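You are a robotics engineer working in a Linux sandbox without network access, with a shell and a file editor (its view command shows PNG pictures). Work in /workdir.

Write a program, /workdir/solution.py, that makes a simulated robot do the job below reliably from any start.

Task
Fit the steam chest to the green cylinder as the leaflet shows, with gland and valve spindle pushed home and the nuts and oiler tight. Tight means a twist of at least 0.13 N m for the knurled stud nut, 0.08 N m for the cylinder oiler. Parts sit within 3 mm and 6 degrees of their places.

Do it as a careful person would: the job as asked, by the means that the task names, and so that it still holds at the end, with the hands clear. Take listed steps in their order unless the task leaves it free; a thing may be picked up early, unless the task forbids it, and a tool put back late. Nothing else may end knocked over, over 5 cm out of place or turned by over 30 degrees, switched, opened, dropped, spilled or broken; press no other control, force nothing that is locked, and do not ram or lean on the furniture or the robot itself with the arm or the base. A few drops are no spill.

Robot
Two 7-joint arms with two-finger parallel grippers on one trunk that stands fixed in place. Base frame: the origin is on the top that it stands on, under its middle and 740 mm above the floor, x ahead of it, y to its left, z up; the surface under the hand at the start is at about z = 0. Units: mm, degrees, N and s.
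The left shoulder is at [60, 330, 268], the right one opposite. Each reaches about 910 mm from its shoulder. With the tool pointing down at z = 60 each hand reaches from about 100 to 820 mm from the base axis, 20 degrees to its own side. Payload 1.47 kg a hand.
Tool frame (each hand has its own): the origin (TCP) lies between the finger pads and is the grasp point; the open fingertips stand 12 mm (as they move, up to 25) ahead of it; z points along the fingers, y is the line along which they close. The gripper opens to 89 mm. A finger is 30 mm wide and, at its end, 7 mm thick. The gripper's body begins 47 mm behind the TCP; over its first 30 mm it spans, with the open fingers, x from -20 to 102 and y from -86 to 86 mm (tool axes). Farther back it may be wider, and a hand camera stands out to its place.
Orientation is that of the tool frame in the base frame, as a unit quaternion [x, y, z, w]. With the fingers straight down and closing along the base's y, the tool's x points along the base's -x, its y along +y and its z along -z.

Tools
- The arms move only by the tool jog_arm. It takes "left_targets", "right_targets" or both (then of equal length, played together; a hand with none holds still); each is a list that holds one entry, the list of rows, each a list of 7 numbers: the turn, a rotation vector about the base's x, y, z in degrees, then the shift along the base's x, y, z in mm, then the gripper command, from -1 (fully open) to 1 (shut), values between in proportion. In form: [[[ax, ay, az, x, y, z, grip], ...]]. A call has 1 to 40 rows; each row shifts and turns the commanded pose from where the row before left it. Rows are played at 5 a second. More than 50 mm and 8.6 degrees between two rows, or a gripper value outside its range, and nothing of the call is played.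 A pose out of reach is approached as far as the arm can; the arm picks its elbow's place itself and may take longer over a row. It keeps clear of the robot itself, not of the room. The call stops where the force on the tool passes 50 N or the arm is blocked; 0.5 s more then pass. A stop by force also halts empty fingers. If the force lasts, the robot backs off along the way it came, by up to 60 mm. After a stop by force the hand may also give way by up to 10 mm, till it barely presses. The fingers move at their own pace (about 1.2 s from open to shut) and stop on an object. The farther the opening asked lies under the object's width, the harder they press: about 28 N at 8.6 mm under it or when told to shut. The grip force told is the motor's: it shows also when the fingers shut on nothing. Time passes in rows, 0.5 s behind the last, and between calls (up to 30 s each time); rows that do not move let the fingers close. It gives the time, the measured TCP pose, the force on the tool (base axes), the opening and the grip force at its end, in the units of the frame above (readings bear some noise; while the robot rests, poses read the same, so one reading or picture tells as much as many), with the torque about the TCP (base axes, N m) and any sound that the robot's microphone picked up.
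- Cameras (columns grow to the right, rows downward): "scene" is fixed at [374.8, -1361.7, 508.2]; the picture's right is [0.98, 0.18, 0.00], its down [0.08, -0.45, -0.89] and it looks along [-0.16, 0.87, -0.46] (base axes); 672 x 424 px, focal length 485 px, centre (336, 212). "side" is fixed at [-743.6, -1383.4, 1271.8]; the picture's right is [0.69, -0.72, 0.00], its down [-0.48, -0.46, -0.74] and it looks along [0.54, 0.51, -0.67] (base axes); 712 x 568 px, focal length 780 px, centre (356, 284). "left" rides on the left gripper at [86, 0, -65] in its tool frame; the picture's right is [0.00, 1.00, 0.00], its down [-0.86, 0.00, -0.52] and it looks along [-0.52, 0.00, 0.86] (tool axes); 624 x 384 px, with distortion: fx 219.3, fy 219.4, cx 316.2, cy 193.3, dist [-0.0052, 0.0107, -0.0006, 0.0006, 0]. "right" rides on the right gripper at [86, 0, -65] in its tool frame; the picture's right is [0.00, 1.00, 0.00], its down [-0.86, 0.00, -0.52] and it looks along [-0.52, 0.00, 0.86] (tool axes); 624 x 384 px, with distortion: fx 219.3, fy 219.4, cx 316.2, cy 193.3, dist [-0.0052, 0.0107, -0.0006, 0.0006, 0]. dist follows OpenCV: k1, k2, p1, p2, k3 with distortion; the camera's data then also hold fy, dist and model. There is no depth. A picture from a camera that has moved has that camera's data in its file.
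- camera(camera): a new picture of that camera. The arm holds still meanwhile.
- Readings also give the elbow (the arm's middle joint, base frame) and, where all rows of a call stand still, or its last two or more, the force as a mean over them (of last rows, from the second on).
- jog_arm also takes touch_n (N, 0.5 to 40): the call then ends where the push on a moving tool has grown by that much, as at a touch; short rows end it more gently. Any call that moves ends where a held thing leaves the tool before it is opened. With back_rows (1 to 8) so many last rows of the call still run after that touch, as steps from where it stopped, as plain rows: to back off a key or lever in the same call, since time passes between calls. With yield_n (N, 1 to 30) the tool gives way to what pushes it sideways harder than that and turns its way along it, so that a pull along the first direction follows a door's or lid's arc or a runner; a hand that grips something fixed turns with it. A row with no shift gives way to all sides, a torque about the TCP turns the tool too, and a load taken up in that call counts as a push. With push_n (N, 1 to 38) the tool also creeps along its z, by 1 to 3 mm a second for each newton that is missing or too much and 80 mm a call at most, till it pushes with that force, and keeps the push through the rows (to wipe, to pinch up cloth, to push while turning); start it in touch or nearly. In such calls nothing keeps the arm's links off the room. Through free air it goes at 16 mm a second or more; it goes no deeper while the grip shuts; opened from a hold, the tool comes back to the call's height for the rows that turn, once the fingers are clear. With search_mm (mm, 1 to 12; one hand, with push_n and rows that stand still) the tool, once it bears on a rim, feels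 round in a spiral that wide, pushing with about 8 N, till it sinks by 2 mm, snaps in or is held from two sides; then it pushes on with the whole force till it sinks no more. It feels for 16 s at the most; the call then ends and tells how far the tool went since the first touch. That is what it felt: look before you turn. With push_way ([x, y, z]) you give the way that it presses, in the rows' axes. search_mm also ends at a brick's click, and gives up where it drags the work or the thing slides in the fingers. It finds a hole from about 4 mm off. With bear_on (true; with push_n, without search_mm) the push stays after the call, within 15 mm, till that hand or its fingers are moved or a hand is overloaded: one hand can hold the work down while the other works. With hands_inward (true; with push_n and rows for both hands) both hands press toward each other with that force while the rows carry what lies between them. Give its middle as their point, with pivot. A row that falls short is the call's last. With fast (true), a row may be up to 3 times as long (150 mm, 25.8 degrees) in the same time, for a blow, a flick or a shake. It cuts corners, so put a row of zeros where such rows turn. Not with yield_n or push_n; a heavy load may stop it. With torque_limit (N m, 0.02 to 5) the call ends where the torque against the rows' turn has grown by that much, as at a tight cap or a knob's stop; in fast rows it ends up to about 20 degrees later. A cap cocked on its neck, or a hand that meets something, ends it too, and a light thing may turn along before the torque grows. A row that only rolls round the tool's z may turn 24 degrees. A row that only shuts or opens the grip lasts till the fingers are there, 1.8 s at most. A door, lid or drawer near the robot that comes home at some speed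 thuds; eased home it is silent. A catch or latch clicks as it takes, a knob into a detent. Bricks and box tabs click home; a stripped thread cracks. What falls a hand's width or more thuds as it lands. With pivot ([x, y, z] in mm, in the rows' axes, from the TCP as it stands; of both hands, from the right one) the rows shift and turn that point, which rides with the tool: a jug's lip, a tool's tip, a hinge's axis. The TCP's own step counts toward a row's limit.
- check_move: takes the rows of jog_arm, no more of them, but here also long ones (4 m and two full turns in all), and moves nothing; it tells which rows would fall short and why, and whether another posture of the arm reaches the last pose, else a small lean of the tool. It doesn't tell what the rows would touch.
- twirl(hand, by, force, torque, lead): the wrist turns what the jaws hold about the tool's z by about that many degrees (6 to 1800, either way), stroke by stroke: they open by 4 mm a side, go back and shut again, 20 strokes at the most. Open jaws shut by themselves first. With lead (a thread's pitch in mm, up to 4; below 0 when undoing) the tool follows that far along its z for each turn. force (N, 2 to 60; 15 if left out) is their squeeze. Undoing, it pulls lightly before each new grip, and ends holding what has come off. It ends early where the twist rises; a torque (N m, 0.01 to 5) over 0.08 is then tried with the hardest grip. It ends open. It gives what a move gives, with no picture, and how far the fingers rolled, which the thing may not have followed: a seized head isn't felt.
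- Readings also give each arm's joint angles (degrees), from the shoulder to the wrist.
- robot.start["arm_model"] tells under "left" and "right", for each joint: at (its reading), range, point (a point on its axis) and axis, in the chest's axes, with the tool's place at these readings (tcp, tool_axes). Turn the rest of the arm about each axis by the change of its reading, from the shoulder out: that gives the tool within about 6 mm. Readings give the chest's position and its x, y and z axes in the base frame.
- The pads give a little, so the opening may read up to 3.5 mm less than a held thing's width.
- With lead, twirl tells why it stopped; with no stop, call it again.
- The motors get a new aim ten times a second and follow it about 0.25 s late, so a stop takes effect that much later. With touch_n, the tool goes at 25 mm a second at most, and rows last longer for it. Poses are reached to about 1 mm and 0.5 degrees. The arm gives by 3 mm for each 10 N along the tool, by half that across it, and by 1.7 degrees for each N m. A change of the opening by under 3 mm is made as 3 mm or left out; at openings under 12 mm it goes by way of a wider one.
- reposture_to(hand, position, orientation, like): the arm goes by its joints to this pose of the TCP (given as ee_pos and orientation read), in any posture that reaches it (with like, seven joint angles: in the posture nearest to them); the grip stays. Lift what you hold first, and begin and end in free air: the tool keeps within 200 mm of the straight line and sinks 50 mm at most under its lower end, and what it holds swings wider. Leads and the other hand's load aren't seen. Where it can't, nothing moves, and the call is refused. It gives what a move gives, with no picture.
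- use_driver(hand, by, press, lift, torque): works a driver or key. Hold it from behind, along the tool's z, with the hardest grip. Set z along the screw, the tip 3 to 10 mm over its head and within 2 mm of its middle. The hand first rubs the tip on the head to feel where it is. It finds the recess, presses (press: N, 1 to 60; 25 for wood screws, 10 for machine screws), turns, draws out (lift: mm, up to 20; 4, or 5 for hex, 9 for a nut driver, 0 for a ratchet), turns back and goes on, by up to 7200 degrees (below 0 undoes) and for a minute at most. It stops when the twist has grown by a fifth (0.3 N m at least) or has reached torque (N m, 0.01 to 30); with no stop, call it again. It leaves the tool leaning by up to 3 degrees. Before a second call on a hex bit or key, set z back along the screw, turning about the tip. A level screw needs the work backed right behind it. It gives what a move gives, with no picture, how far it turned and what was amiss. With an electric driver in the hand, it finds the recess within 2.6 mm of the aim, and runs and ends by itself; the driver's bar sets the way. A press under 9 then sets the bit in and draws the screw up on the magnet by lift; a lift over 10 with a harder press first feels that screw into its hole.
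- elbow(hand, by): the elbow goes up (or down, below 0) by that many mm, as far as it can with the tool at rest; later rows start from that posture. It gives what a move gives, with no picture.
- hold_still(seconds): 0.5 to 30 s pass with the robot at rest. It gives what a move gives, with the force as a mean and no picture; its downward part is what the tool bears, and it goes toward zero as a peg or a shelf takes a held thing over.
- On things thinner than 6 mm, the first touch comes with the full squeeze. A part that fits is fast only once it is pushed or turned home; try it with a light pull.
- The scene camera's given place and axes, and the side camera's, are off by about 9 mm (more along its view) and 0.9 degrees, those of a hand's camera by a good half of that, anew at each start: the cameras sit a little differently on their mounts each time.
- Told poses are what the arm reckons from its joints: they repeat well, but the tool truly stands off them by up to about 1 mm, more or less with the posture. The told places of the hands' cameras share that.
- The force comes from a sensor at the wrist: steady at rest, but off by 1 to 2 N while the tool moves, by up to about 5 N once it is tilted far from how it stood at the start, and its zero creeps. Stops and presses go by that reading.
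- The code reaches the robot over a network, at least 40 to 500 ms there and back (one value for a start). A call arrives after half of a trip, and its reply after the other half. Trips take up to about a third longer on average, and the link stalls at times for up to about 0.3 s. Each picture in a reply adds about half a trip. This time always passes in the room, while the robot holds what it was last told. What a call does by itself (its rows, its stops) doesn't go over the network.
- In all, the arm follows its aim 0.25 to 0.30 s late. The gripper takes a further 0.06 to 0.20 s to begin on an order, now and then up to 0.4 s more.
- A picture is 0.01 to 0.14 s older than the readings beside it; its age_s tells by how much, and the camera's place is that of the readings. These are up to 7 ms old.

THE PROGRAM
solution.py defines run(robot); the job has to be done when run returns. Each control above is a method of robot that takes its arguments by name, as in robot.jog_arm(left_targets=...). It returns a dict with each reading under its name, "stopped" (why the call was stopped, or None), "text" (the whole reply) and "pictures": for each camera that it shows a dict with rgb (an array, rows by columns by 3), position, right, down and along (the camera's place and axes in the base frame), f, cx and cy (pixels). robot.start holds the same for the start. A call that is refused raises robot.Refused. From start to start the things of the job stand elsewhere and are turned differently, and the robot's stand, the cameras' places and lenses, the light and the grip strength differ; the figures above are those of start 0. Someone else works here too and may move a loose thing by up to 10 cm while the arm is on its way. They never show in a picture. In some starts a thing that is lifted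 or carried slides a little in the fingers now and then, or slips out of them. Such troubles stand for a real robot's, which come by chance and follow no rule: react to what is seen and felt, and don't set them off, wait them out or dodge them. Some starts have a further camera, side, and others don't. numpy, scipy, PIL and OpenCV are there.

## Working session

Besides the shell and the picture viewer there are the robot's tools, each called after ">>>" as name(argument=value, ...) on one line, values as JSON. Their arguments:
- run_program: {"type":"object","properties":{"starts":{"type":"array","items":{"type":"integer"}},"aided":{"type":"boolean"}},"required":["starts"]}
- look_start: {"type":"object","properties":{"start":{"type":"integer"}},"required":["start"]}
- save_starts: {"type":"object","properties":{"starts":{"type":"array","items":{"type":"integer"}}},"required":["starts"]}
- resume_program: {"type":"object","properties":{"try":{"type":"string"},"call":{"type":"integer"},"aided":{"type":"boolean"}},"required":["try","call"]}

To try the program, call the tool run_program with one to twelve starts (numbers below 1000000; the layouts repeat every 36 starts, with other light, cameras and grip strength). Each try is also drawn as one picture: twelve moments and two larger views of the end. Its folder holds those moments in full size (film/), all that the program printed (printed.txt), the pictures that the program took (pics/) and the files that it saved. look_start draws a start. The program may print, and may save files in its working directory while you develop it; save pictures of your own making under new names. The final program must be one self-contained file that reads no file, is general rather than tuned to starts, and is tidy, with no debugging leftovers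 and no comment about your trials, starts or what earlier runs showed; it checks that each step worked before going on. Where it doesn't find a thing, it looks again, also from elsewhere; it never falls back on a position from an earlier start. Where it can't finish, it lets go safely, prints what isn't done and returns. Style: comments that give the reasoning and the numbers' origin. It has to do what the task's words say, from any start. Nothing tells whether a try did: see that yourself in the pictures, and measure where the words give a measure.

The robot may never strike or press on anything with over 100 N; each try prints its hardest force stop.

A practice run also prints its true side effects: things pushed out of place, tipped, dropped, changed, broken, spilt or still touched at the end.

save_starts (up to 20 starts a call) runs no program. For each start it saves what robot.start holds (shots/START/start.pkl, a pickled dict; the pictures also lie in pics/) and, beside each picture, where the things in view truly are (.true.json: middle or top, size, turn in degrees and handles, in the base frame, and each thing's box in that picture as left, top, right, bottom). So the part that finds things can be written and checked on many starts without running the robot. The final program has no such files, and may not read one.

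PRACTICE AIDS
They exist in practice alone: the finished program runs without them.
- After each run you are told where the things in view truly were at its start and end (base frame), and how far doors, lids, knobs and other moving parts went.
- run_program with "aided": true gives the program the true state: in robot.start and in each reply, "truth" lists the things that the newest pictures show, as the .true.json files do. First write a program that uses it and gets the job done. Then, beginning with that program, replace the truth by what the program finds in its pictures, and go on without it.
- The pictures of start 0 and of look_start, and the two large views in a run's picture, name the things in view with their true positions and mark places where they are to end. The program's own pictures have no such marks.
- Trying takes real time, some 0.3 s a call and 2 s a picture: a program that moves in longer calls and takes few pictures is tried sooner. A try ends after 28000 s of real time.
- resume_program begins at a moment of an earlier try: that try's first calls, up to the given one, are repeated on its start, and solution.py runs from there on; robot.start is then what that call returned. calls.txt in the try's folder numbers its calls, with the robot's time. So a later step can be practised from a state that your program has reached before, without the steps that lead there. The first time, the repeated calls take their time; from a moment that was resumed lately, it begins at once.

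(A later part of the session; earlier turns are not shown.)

```bash
cd /workdir; wc -l src/*.py; ls dev; ls runs | tail -5; cat dev/b.sh
```

```text
   427 src/a_shapes.py
   309 src/b_edges.py
   391 src/c_find.py
   331 src/d_motion.py
   171 src/e_plan.py
   531 src/f_job.py
   349 src/g_steps.py
  2509 total
L
aid.py
b.sh
base0.py
base1.py
ed.py
handpic.py
lay.py
lib.py
m.png
m1.py
m2.py
m3.py
m4.py
m5.py
m6.py
m7.py
meas.py
mo.py
mont.py
mp.py
n1.py
n2.py
n3.py
n4.py
pk2png.py
q1.py
q10.py
q11.py
q2.py
q3.py
q4.py
q5.py
q6.py
q7.py
q8.py
q9.py
r1.py
r2.py
r3.py
r4.py
r5.py
r6.py
run.py
shim.py
t10.py
t11.py
t12.py
t13.py
t14.py
t15.py
t16.py
t17.py
t18.py
t19.py
t20.py
t21.py
t22.py
t24.py
t25.py
t26.py
t27.py
t28.py
t29.py
t30.py
t31.py
t32.py
t33.py
t34.py
t9.py
u1.py
u2.py
w1.py
w2.py
w3.py
x1.py
x10.py
x11.py
x12.py
x2.py
x3.py
x4.py
x5.py
x6.py
x7.py
x8.py
x9.py
y1.py
y2.py
z1.py
z2.py
z3.py
z4.py
z5.py
z6.py
z7.py
z8.py
z9.py
054_start24
054_start25
054_start30
054_start34
055_start22
#!/bin/bash
# b.sh [last step] [state file]
cd /workdir
{ cat src/*.py dev/shim.py $X; echo "LAST=${1:-99}"; if [ -n "$2" ]; then python -c "
import zlib,base64,sys; print('STATE=',base64.b64encode(zlib.compress(open('$2','rb').read())))"; else echo "STATE=None"; fi; cat dev/run.py; } > solution.py
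python -c "import ast;ast.parse(open('solution.py').read())" && wc -l solution.py
```

```bash
cd /workdir; cat src/e_plan.py
```

```text
# ------------------------------------------------------------------------------------------
# Choosing a grip
# ------------------------------------------------------------------------------------------
def patch(xs=(0,), ys=(0,), zs=(0,)):
    return np.array(list(itertools.product(xs, ys, zs)), float)


# A hold is a closing direction and a width, and the points where the pads may bear (all in the
# part's frame). The pad has to reach some way beyond such a point for it to count, and may stand
# up to slide mm off their middle. It has to bear along the least length. The less handy holds
# have a cost.
Hold = collections.namedtuple("Hold", "across width points reach slide cost least",
                              defaults=(24, 0, 5))

# A gasket that lies flat leaves no room below its edges, and level fingertips ride over them.
# Leaning fingers catch it with their lowest corners, which are set down beside its middle.
PINCH = Hold(Y, 58, patch(), 0, cost=60)
HOLDS = {
    "gasket": [Hold(Y, 58, patch(xs=range(-42, 43, 2)), 2.5), PINCH,
               *(Hold(Y, 14, patch(xs=range(-28, 29, 2), ys=[y]), 2.5, 8, 25) for y in (-22, 22))],
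    "valve": [Hold(Y, 28, patch(xs=range(-14, 15, 2), zs=range(7, 22, 2)), 1),
              Hold(X, 30, patch(ys=range(-13, 14, 2), zs=range(7, 22, 2)), 1, cost=15)],
    "chest": [Hold(Y, 58, patch(range(-42, 43, 3), zs=range(9, 26, 3)), 1),
              *(Hold(Y, 14, patch(range(-27, 28, 3), [y], range(9, 26, 3)), 1, 8, 25)
                for y in (-22, 22)),
              *(Hold(Z, 26, patch(range(-30, 31, 3), y + np.arange(-6, 7, 3), [13]), 1, cost=25)
                for y in (-22, 22))],
    "gland": [*(Hold(across, 23, patch(xs=range(1, 14)), 4) for across in Shape.spokes(X, 6)[:3]),
              *(Hold(across, 11.6, patch(xs=range(-10, 0)), 2, cost=40)
                for across in Shape.spokes(X, 12)[:6]),
              Hold(X, 25.4, patch([0.7], range(-3, 4), range(-3, 4)), 2, cost=25)],
    "spindle": [hold for across in Shape.spokes(X, 18)[:9] for hold in (
        Hold(across, 15, patch(xs=range(1, 24)), 4),
        Hold(across, 6, patch(xs=range(-66, -18, 2)), 3, cost=60))],
    "cover": [Hold(Y, 58, patch(xs=range(-42, 43, 2), zs=(3, 4.5, 6)), 1)],
    "nut": [Hold(across, 17.6, patch(zs=range(3, 12)), 1, least=3.5)
            for across in Shape.spokes(Z, 36)[:18]],
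    "oiler": [*(Hold(across, 25.6, patch(zs=range(17, 31)), 3) for across in Shape.spokes(Z, 24)[:12]),
              Hold(Z, 38, patch(range(-3, 4), range(-3, 4), [19]), 2, cost=25)],
}
LEANS = (0, 10, -10, 20, -20, 25, 30, -30, 36, -43, -55)

# The grip is the tool's pose in the part's frame. The part has to be let go lift above its
# goal if the fingers would otherwise touch down first.
Plan = collections.namedtuple("Plan", "arm hold grip opening goal lift")


def above(tool, distance=55):
    """A pose to come down from, sliding along the pads. From 55 mm, the camera sees the part
    ahead of the fingers. Close to the robot itself, the hand comes the way that it points."""
    across, place = tool[:3, 1], tool[:3, 3]
    close = norm(place[:2]) < 120 or column_gap(place) < 140
    return moved(tool, distance * (-tool[:3, 2] if close else unit(Z - across[2] * across)))


@functools.lru_cache(maxsize=None)
def finger_points(*openings):
    """The leading edges of the fingers, at each of some openings."""
    rim = [(x, y, 0) for x in (-15, -7.5, 0, 7.5, 15) for y in (0, 7)]
    rim += [(x, 14, -8) for x in (-12, 0, 12)]
    rim += [(x, y, z) for x in (-15, 15) for y in (0, 7) for z in (-6, -12, -20, -30)]
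    return np.array([(x, side * (opening / 2 + y), tip_reach(opening) + z)
                     for opening in openings for side in (-1, 1) for x, y, z in rim])


def pad_places(hold, frame, centred):
    """Ways to shift the tool from a frame so that the pads bear well, and what each costs."""
    if hold is PINCH:
        return np.array([(15 * np.sign(frame[2, 0]), 0, -tip_reach(hold.width))]), np.zeros(1)
    points, slide = apply(inv(frame), hold.points)[:, ::2], 0 if centred else hold.slide
    slides, depths = (a.ravel() for a in np.meshgrid(np.arange(-slide, slide + 1, 2.0),
                                                    np.arange(-8, 18, 1.0)))
    bears = (np.abs(points[:, 0] - slides[:, None]) <= 15 - hold.reach / 2) \
        & (points[:, 1] <= depths[:, None] - hold.reach + 0.01)
    share = bears / np.maximum(bears.sum(1, keepdims=True), 1)
    middle = share @ points
    # What keeps a part from swinging between the pads is the length along which they bear.
    length = np.sqrt(12 * np.maximum((share @ points ** 2 - middle ** 2).sum(1), 1e-6))
    # The farther they reach past it, the more surely they have it.
    spare = depths - points[:, 1].min()
    cost = (150 / length + 12 * (1 - bears.sum(1) / max(bears.sum(1).max(), 1)) + 0.1 * depths
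            + 0.3 * np.abs(middle[:, 0] - slides) + 0.5 * np.abs(middle[:, 0])
            + np.maximum(0, 14 - spare))
    good = length > hold.least
    return np.c_[slides, 0 * slides, depths - tip_reach(hold.width)][good], cost[good]


def ways_to_take(thing, hold, frame, ground, screwed):
    """Where the pads can go so that the hand is clear of what is around a part: rows of a cost,
    an opening and a shift from the frame."""
    shifts, grip_cost = pad_places(hold, frame, screwed)
    start, rows = thing.pose @ frame, [np.zeros((0, 5))]
    for gap, extra in [(4, 0)] if hold is PINCH else [(7, 0), (4, 10)]:
        widths = hold.width + gap * np.arange(3)
        fingers = apply(start, finger_points(*widths) + shifts[:, None])
        cost = grip_cost + extra + nearness(fingers)
        clear = (ground.room(fingers, 0.5 * gap) >= (-0.8 if hold is PINCH else 1.5)) & (cost < np.inf)
        # The rest of the hand only needs a rough check: one for every 6 mm along the pads.
        for band in np.unique(shifts[clear, 0] // 6):
            these = clear & (shifts[:, 0] // 6 == band)
            body = body_cost(start @ pose(shifts[these][cost[these].argmin()]), widths[2], ground)
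            if body < np.inf:
                rows.append(np.c_[cost + body, np.full(len(cost), widths[2]), shifts][these])
    return np.vstack(rows)


def body_cost(tool, opening, ground):
    """Infinite unless the hand behind the fingertips is clear, also as it comes down."""
    skin = hand_shape(round(opening)).skin
    if ground.room(apply(tool, skin[skin[:, 2] < -25]), 5) < 5:
        return np.inf
    return max(nearness(apply(at, skin[skin[:, 2] > -200])) for at in (tool, above(tool)))


def complete_plan(arm, thing, hold, frame, goal, ways, ground):
    """Of the ways to take a part, the best one that is also clear at the goal, with its cost."""
    order = np.argsort(ways[:, 0])
    ways = ways[np.r_[order[:120], order[120::7]]]
    points = finger_points(hold.width, hold.width + 8) + ways[:, None, 2:]
    lift = np.maximum((-0.8 if hold is PINCH else 1.5)
                      - ground.room(apply(goal @ frame, points), 2.5), 0)
    if thing.kind == "gasket":
        # It is gripped past its underside, so it has to fall the last bit along the studs.
        limit, cost = 12, 25 * ((lift > 0) & (goal[2, 3] + lift > SHOULDER - 1.5))
    else:
        limit, cost = 4 * (goal[2, 3] < 50), 20 * lift
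    cost = np.where(lift > limit + 0.01, np.inf, ways[:, 0] + cost)
    best = cost.argmin()
    grip, opening = frame @ pose(ways[best, 2:]), ways[best, 1]
    if cost[best] == np.inf or body_cost(goal @ grip, opening, ground) == np.inf:
        return np.inf, None
    return cost[best], Plan(arm, hold, grip, opening, goal, lift[best])


def plans(arms, thing, goals, ground, screwed=False):
    """Ways to take a part and bring it to one of the goals, each a pose with a cost, without
    letting go in between; the best first. One to be screwed on is gripped along its axis."""
    queue = []
    for hold, side, lean in itertools.product(HOLDS[thing.kind], (-1, 1), LEANS):
        across = side * thing.pose[:3, :3] @ hold.across
        roll = 90 - angle_between(across, Z)
        start = pose(apply(thing.pose, hold.points.mean(0)), heading(across) - 90, roll=roll) \
            @ tool_pose(ORIGIN, 0, lean)
        frame = inv(thing.pose) @ start
        if abs(roll) > 45 or screwed and frame[2, 2] > -0.999 \
                or hold is PINCH and not 14 < angle_between(frame[:3, 2], -Z) < 33:
            continue
        # Checking for room takes time, so it is put off until a plan's turn has come.
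        ways = functools.cache(functools.partial(ways_to_take, thing, hold, frame, ground, screwed))
        # Leaning back from the spindle's head, the camera can see its tip.
        blind = thing.kind == "spindle" and (frame[0, 2] > -0.3 or frame[0, 0] < 0)
        for arm in arms:
            effort = 12 if arm.parked else min(10, 0.2 * norm(difference(arm.aim, start)[1]))
            effort += arm.strain(start) + 0.3 * abs(lean) + 0.5 * abs(roll) + 35 * blind + hold.cost
            effort += 150 * sum(other is arm and norm(difference(at, start)[1]) < 8
                                for other, at in thing.failed_grips)
            for goal, extra in goals if effort < np.inf else ():
                end = goal @ frame
                if abs(end[2, 1]) < 0.1 and end[2, 2] < -0.5:
                    cost = effort + extra + arm.strain(end) + 0.3 * angle_between(end[:3, 2], -Z)
                    queue.append((cost, len(queue), None, (arm, thing, hold, frame, goal), ways))
    heapq.heapify(queue)
    while queue and queue[0][0] < np.inf:
        cost, number, plan, draft, ways = heapq.heappop(queue)
        if plan:
            yield plan
        elif len(ways()):
            extra, plan = complete_plan(*draft, ways(), ground)
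            heapq.heappush(queue, (cost + extra, number, plan, None, None))
```

```bash
cd /workdir; cat src/d_motion.py
```

```text
# ------------------------------------------------------------------------------------------
# Moving the arms
# ------------------------------------------------------------------------------------------
class Setback(Exception):
    """A step did not go as planned. It may be tried again."""


class FellShort(Setback):
    """The arm did not get where it was sent."""


DOWN = pose(pitch=180)
WRIST = 247             # how far the last joint lies behind the TCP
COLUMNS = np.array([(60, 330), (60, -330)])     # the arms stand on these, under their shoulders


def tool_pose(xyz, yaw, lean=0, roll=0):
    """Fingers down. At yaw 0 the camera is on the side of -x; a lean lowers the camera."""
    return pose(xyz, yaw, -lean, roll) @ DOWN


def attitude(tool):
    """Yaw, lean and roll, as tool_pose takes them."""
    m = tool @ DOWN
    return np.degrees([np.arctan2(m[1, 0], m[0, 0]), np.arcsin(np.clip(m[2, 0], -1, 1)),
                       np.arctan2(m[2, 1], m[2, 2])])


class Ground:
    """The height of all that stands on the bench, on a millimetre grid. The hands come from
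    above, so this is all that is needed to keep them clear."""
    CORNER, SIZE = np.array([-300, -1300]), np.array([1200, 2600])
    RING = np.array([(0, 0)] + [(np.cos(a), np.sin(a)) for a in np.arange(8) * np.pi / 4])

    def __init__(self, things, heights=None):
        self.z = np.zeros(self.SIZE, np.float32)
        solids = [apply(t.pose, corners) for t in things for _, corners, _ in t.shape.solids]
        for corners in sorted(solids, key=lambda c: c[:, 2].max()):
            cells = ((corners[:, :2] - self.CORNER)[:, ::-1] * 16).astype(np.int32)
            cv2.fillConvexPoly(self.z, cv2.convexHull(cells), corners[:, 2].max(), shift=4)
        if heights is not None:
            np.maximum(self.z, heights, out=self.z)

    def height(self, points, margin=0):
        """The greatest height within margin of each point."""
        cells = points[..., None, :2] + margin * self.RING - self.CORNER + 0.5
        i, j = np.moveaxis(np.clip(cells, 0, self.SIZE - 1).astype(int), -1, 0)
        return self.z[i, j].max(-1)

    def room(self, points, margin):
        """How far the points may sink, if they keep margin away from things sideways."""
        return (points[..., 2] - self.height(points, margin)).min(-1)


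def column_gap(points):
    return norm(points[..., None, :2] - COLUMNS, axis=-1).min(-1)


def nearness(points):
    """A cost for points near the robot itself. check_move keeps the hand 66 to 82 mm from a
    column's axis, by direction. The mast has a round foot, and a plate that juts out."""
    x, y, z = np.moveaxis(points, -1, 0)
    mast = (z < 115) & ((np.hypot(x, y) < 53) | (z > 75) & (x < 83) & (np.abs(y) < 32))
    gap = column_gap(points).min(-1)
    return np.where(mast.any(-1) | (gap < 62), np.inf, np.maximum(0, 88 - gap) ** 2 / 4)


class Arm:
    CRUISE = 200        # an empty hand's height: 25 mm of finger and 15 to spare over the oiler

    def __init__(self, robot, side):
        self.robot, self.side, self.reply = robot, side, robot.start
        model = robot.start["arm_model"][side]
        self.shoulder = np.add(robot.start["chest position"], model["point"][0])
        self.roll_sign = np.sign(np.dot(model["axis"][6], model["tool_axes"][2]))
        self.told_mount = inv(self.tool) @ camera_pose(robot.start["pictures"][side])
        self.mount_error, self.calibrated = np.eye(4), False
        self.mat_colour = np.array([-0.25, 0, 4.4])     # as View.colours last measured it
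        self.aim, self.landings = self.tool, 1      # the pose that the motors were last told
        self.opening = FULL_OPENING
        self.holding = self.in_hand = None          # a Thing, and its pose in the tool frame
        self.held_width = self.taken_from = None    # as it was taken: the opening, and its pose
        self.way_out = None                         # from a seat: the pose to withdraw to
        self.parked = False

    @property
    def tool(self):
        rotation = Rotation.from_quat(self.reply[self.side + "_orientation"]).as_matrix()
        return rigid(rotation, self.reply[self.side + "_ee_pos"])

    @property
    def width(self):
        return self.reply[self.side + "_width"]

    @property
    def force(self):
        return np.array(self.reply[self.side + "_force"], float)

    @property
    def wrench(self):
        """The force and the torque on the tool."""
        return np.array([self.force, self.reply[self.side + "_wrist_torque"]], float)

    @property
    def roll(self):
        """The last joint's angle, counted about the tool's z."""
        return self.roll_sign * self.reply[self.side + "_joint angles"][6]

    def look(self):
        return View(self.robot.camera(camera=self.side)["pictures"][self.side], self)

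    def rows(self, start, poses, step, angle):
        grip = float(np.clip(1 - 2 * self.opening / FULL_OPENING, -1, 1))
        rows = []
        for a, b in zip([start] + poses, poses):
            shift, degrees = difference(a, b)
            count = max(1, int(np.ceil(max(norm(shift) / step, norm(degrees) / angle) - 1e-6)))
            rows += [[*map(float, np.r_[degrees, shift] / count), grip]] * count
        return rows

    def take_reply(self, reply, touching):
        """Keep track of the commanded pose. The joints move in steps, so single readings
        scatter by 0.3 mm about it; in free air their running mean tells it better."""
        self.reply, self.parked = reply, False
        shift, degrees = difference(self.aim, self.tool)
        fell_short = not touching and (norm(shift) > 4 or norm(degrees) > 2)
        if reply["stopped"] or fell_short:
            self.aim, self.landings = self.tool, 0
        elif not touching:
            self.landings = min(self.landings + 1, 5)
            self.aim = moved(self.aim, shift / self.landings, degrees / self.landings)
        if self.holding:
            self.holding.pose = self.tool @ self.in_hand
            if "left the tool" in (reply["stopped"] or "") or self.width < self.held_width - 6:
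                part, self.holding = self.holding, None
                part.lost = True
                raise Setback(f"the {part.kind} slipped out of the fingers")
        if "passed its limit" in (reply["stopped"] or ""):
            raise Setback("the hand met something")
        if "leant on" in reply["text"] and not touching:
            raise FellShort("the arm met something")
        if fell_short and not reply["stopped"]:
            raise FellShort("the arm fell short of its aim")

    def move(self, *poses, step=40, angle=8, touching=False, **options):
        """Go through the poses in straight lines. Returns why the call ended early, or None."""
        rows = self.rows(self.aim, list(poses), step, angle)
        for first in range(0, len(rows), 40):
            for row in rows[first:first + 40]:
                self.aim = moved(self.aim, row[3:6], row[:3])
            reply = self.robot.jog_arm(**{self.side + "_targets": [rows[first:first + 40]]},
                                       **options)
            self.take_reply(reply, touching)
            if reply["stopped"]:
                return reply["stopped"]
        return None

    def shift(self, by, **options):
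        return self.move(moved(self.aim, by), **options)

    def true_up(self, goal):
        """The arm stops up to 1 mm off its aim; take that out, as far as the readings show it."""
        for _ in range(3):
            shift = (goal - self.tool)[:3, 3] * (1, 1, 0)
            if norm(shift) > 0.35:
                self.shift(np.clip(0.8 * shift, -1, 1), touching=True)

    def press(self, poses, newtons, way, **options):
        """Go through poses while the robot's force control keeps up a push along a way."""
        stopped = self.move(*poses, push_n=newtons, push_way=[float(c) for c in way],
                            touching=True, **options)
        self.aim = moved(self.aim, ((self.tool - self.aim)[:3, 3] @ way) * way)
        return stopped

    def wiggle(self, way, radius):
        """Push a part lightly along a way while it circles three times, out and back in, and
        rocks a little, so that it passes over the place where it drops in."""
        a = unit(np.cross(way, Y if abs(way[2]) > 0.5 else Z))
        b, phases = np.cross(way, a), np.linspace(0, np.pi, 25)[1:]
        self.press([moved(self.aim, radius * abs(np.sin(t)) ** 0.7
                          * (np.cos(6 * t) * a + np.sin(6 * t) * b), 0.4 * np.sin(10 * t) * way)
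                    for t in phases], 3, way)

    def relax(self, zero, way, turning=True):
        """Follow what has pushed the tool across a way, or twisted it, since the wrench read
        zero. The arm gives by 1.5 to 3 mm for 10 N, and by 1.7 degrees for each N m."""
        force, torque = self.wrench - zero
        force, torque = force - (force @ way) * way, (torque @ way) * way * turning
        if norm(force) > 1 or norm(torque) > 0.08:
            self.move(moved(self.aim, np.clip(0.2 * force, -2, 2), 1.7 * torque), touching=True)

    def grip(self, opening):
        self.opening = float(np.clip(opening, 0, FULL_OPENING))
        self.move(self.aim, touching=True)

    def twirl(self, degrees, twist, pitch):
        """Screw down what is between the fingers. Returns after how many degrees it took the
        twist; infinite if it never did."""
        self.holding = None
        self.take_reply(self.robot.twirl(hand=self.side, by=degrees, force=20, torque=twist,
                                         lead=pitch), touching=True)
        self.aim, self.opening = self.tool, self.width
        took_twist = "rose to the torque" in (self.reply["stopped"] or "")
        return self.reply["fingers rolled"] if took_twist else np.inf

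    def can_follow(self, poses):
        """Ask the robot whether the arm reaches all of these poses, one after the other."""
        for step in (60, 120, 240):     # check_move takes long rows, but no more than 40
            kept = [self.aim]
            for here, following in zip(poses, poses[1:]):
                (shift, degrees), onward = difference(kept[-1], here), difference(here, following)
                corner = min(norm(shift), norm(onward[0])) > 3 and \
                    angle_between(shift, onward[0]) > 50
                if corner or norm(shift) + 2 * norm(degrees) > step:
                    kept.append(here)
            if len(kept) <= 40:
                rows = self.rows(self.aim, kept[1:] + poses[-1:], 1e4, 180)
                try:
                    reply = self.robot.check_move(**{self.side + "_targets": [rows]})
                except self.robot.Refused:
                    return False
                return "fall short" not in reply["text"]
        return False

    def usual_roll(self, tool):
        """About where the last joint stands at a pose, with the elbow up."""
        return wrap(heading(tool[:3, 3] - self.shoulder) + 180 - attitude(tool)[0])

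    def out_in_the_open(self, place, berth):
        """A place moved ahead until the hand can turn freely there: 260 mm from the arm's
        own column, 200 mm from the other arm's and from the mast at the origin, plus berth."""
        place = np.array(place, float)
        x, y = self.shoulder[:2]
        for column_x, column_y, radius in ((x, y, 260), (x, -y, 200), (0, 0, 200)):
            radius += berth
            if abs(place[1] - column_y) < radius:
                place[0] = max(place[0], column_x + np.sqrt(radius ** 2
                                                            - (place[1] - column_y) ** 2))
        return place

    def routes(self, goal, ground, berth):
        """Lists of poses that lead to a goal, one for each way round that the wrist may have.
        The hand leaves the columns before it turns, and keeps 15 mm clear of the ground. With
        a wider berth, or if it leans far, it stands upright in between."""
        a, b = (np.r_[m[:3, 3], attitude(m)] for m in (self.aim, goal))
        usual = self.roll + wrap(self.usual_roll(self.aim) - self.roll)
        swing = wrap(heading(b[:3] - self.shoulder) - heading(a[:3] - self.shoulder))
        final = self.usual_roll(goal)
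        finals = [f for f in (final, final - 360 * np.sign(final)) if abs(f) < 215]
        for final in sorted(finals, key=lambda f: abs(f - usual) * (abs(f) < 185) + 9 * abs(f)
                            * (abs(f) >= 185)):
            b[3] = a[3] + swing - (final - usual)
            turning = abs(b[3] - a[3]) > 30
            stops, open_legs = [a, b], []
            if turning or berth or norm(b[:2] - a[:2]) > 110:
                leave, enter = (self.out_in_the_open(end, berth) for end in (a, b))
                upright = [g * (1, 1, 1, 1, 0, 0) if berth or turning and abs(g[4]) > 22 else g
                           for g in (leave, enter)]
                stops, open_legs = [a, leave, *upright, enter, b], [1, 2, 3]
            places, in_the_open = [a], [False]
            for leg, (p, q) in enumerate(zip(stops, stops[1:])):
                count = int(np.ceil(max(norm((q - p)[:2]) / 36, norm((q - p)[3:]) / 7.6)))
                for t in np.arange(1, count + 1) / max(count, 1):
                    place = p + (q - p) * t
                    places.append(self.out_in_the_open(place, berth) if leg in open_legs else place)
                    in_the_open.append(leg in open_legs)
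            places = np.array(places)
            places[:, 2] = self.heights(places, np.array(in_the_open), a[2], b[2], ground)
            poses = [tool_pose(p[:3], *p[3:]) for p in places]
            yield poses[int(places[0, 2] < a[2] + 1):] + [goal] * int(
                places[-1, 2] > b[2] + 0.01 or len(places) == 1)

    def heights(self, places, in_the_open, first, last, ground):
        """The tool's height along a way. The arm cuts corners by some 30 mm, so it rises that
        much ahead of a high thing, and it does not dip between two of them. A load is carried
        low, so that it can't fall far."""
        body, cruise = self.body(), 0 if self.holding else self.CRUISE
        run = np.r_[0, np.cumsum(norm(np.diff(places[:, :2], axis=0), axis=1))]
        needed = np.array([15 - ground.room(apply(tool_pose(p[:3] * (1, 1, 0), *p[3:]), body), 15)
                           for p in places])
        apart = np.abs(run[:, None] - run)
        z = (needed - 1.5 * np.maximum(apart - 36, 0)).max(1)
        z[[0, -1]] = needed[[0, -1]]
        climb = np.minimum(first + 1.5 * run, last + 1.5 * (run[-1] - run))
        z = np.maximum(z, np.where(in_the_open, np.minimum(climb, cruise), 0))
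        z = np.maximum(z, np.maximum(first - 1.2 * run, last - 1.2 * (run[-1] - run)))
        return np.minimum(np.maximum.accumulate(z), np.maximum.accumulate(z[::-1])[::-1])

    def body(self):
        """Points on the hand and on its load, in the tool frame."""
        load = [apply(self.in_hand, self.holding.shape.skin)] if self.holding else []
        return np.vstack([hand_shape(round(self.opening)).skin, *load])

    def travel(self, goal, ground, then=(), berth=0):
        """Go to a pose over whatever lies between; False if the arm can't, or can't go on to
        the poses in then."""
        for poses in self.routes(goal, ground, berth):
            if self.can_follow(poses + list(then)):
                way = [self.aim] + poses
                try:
                    stopped = self.move(*poses, step=49, angle=8.5)
                except FellShort:
                    # It keeps farther from the robot than the check foresaw: back out again.
                    reached = np.argmin([norm(np.r_[difference(self.tool, at)]) for at in way])
                    self.move(*way[reached::-1][:5], touching=True)
                    self.aim = self.tool
                    return False
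                if stopped:
                    raise Setback(stopped)
                return True
        return False

    def strain(self, tool):
        """How awkward a pose is likely to be for this arm; infinite if it is out of reach."""
        return self.strain_at(apply(tool, -WRIST * Z)) + 0.6 * max(0, abs(self.usual_roll(tool)) - 140)

    def strain_at(self, wrist):
        """The same for a place of the last joint. That reaches 724 mm from the shoulder, and
        check_move lets it come no nearer than some 190 mm to either column's axis."""
        wrist = wrist - self.shoulder
        radius = norm(wrist[:2])
        stretch = np.hypot(radius - 76, wrist[2]) + 76
        # The forearm also has to pass the mast, and the other arm's column with its bulky joints.
        mast, other = (norm(foot - np.clip(foot @ wrist[:2] / radius ** 2, 0, 1) * wrist[:2])
                       for foot in ((-50, 0) - self.shoulder[:2], -2 * self.shoulder[:2] * (0, 1)))
        if stretch > 730 or min(radius, other) < 180 or mast < 80:
            return np.inf
        return (0.6 * max(0, 250 - radius) + 0.3 * max(0, stretch - 620) + 0.02 * radius
                + 0.8 * max(0, 160 - mast) + 0.6 * max(0, 260 - other))
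```

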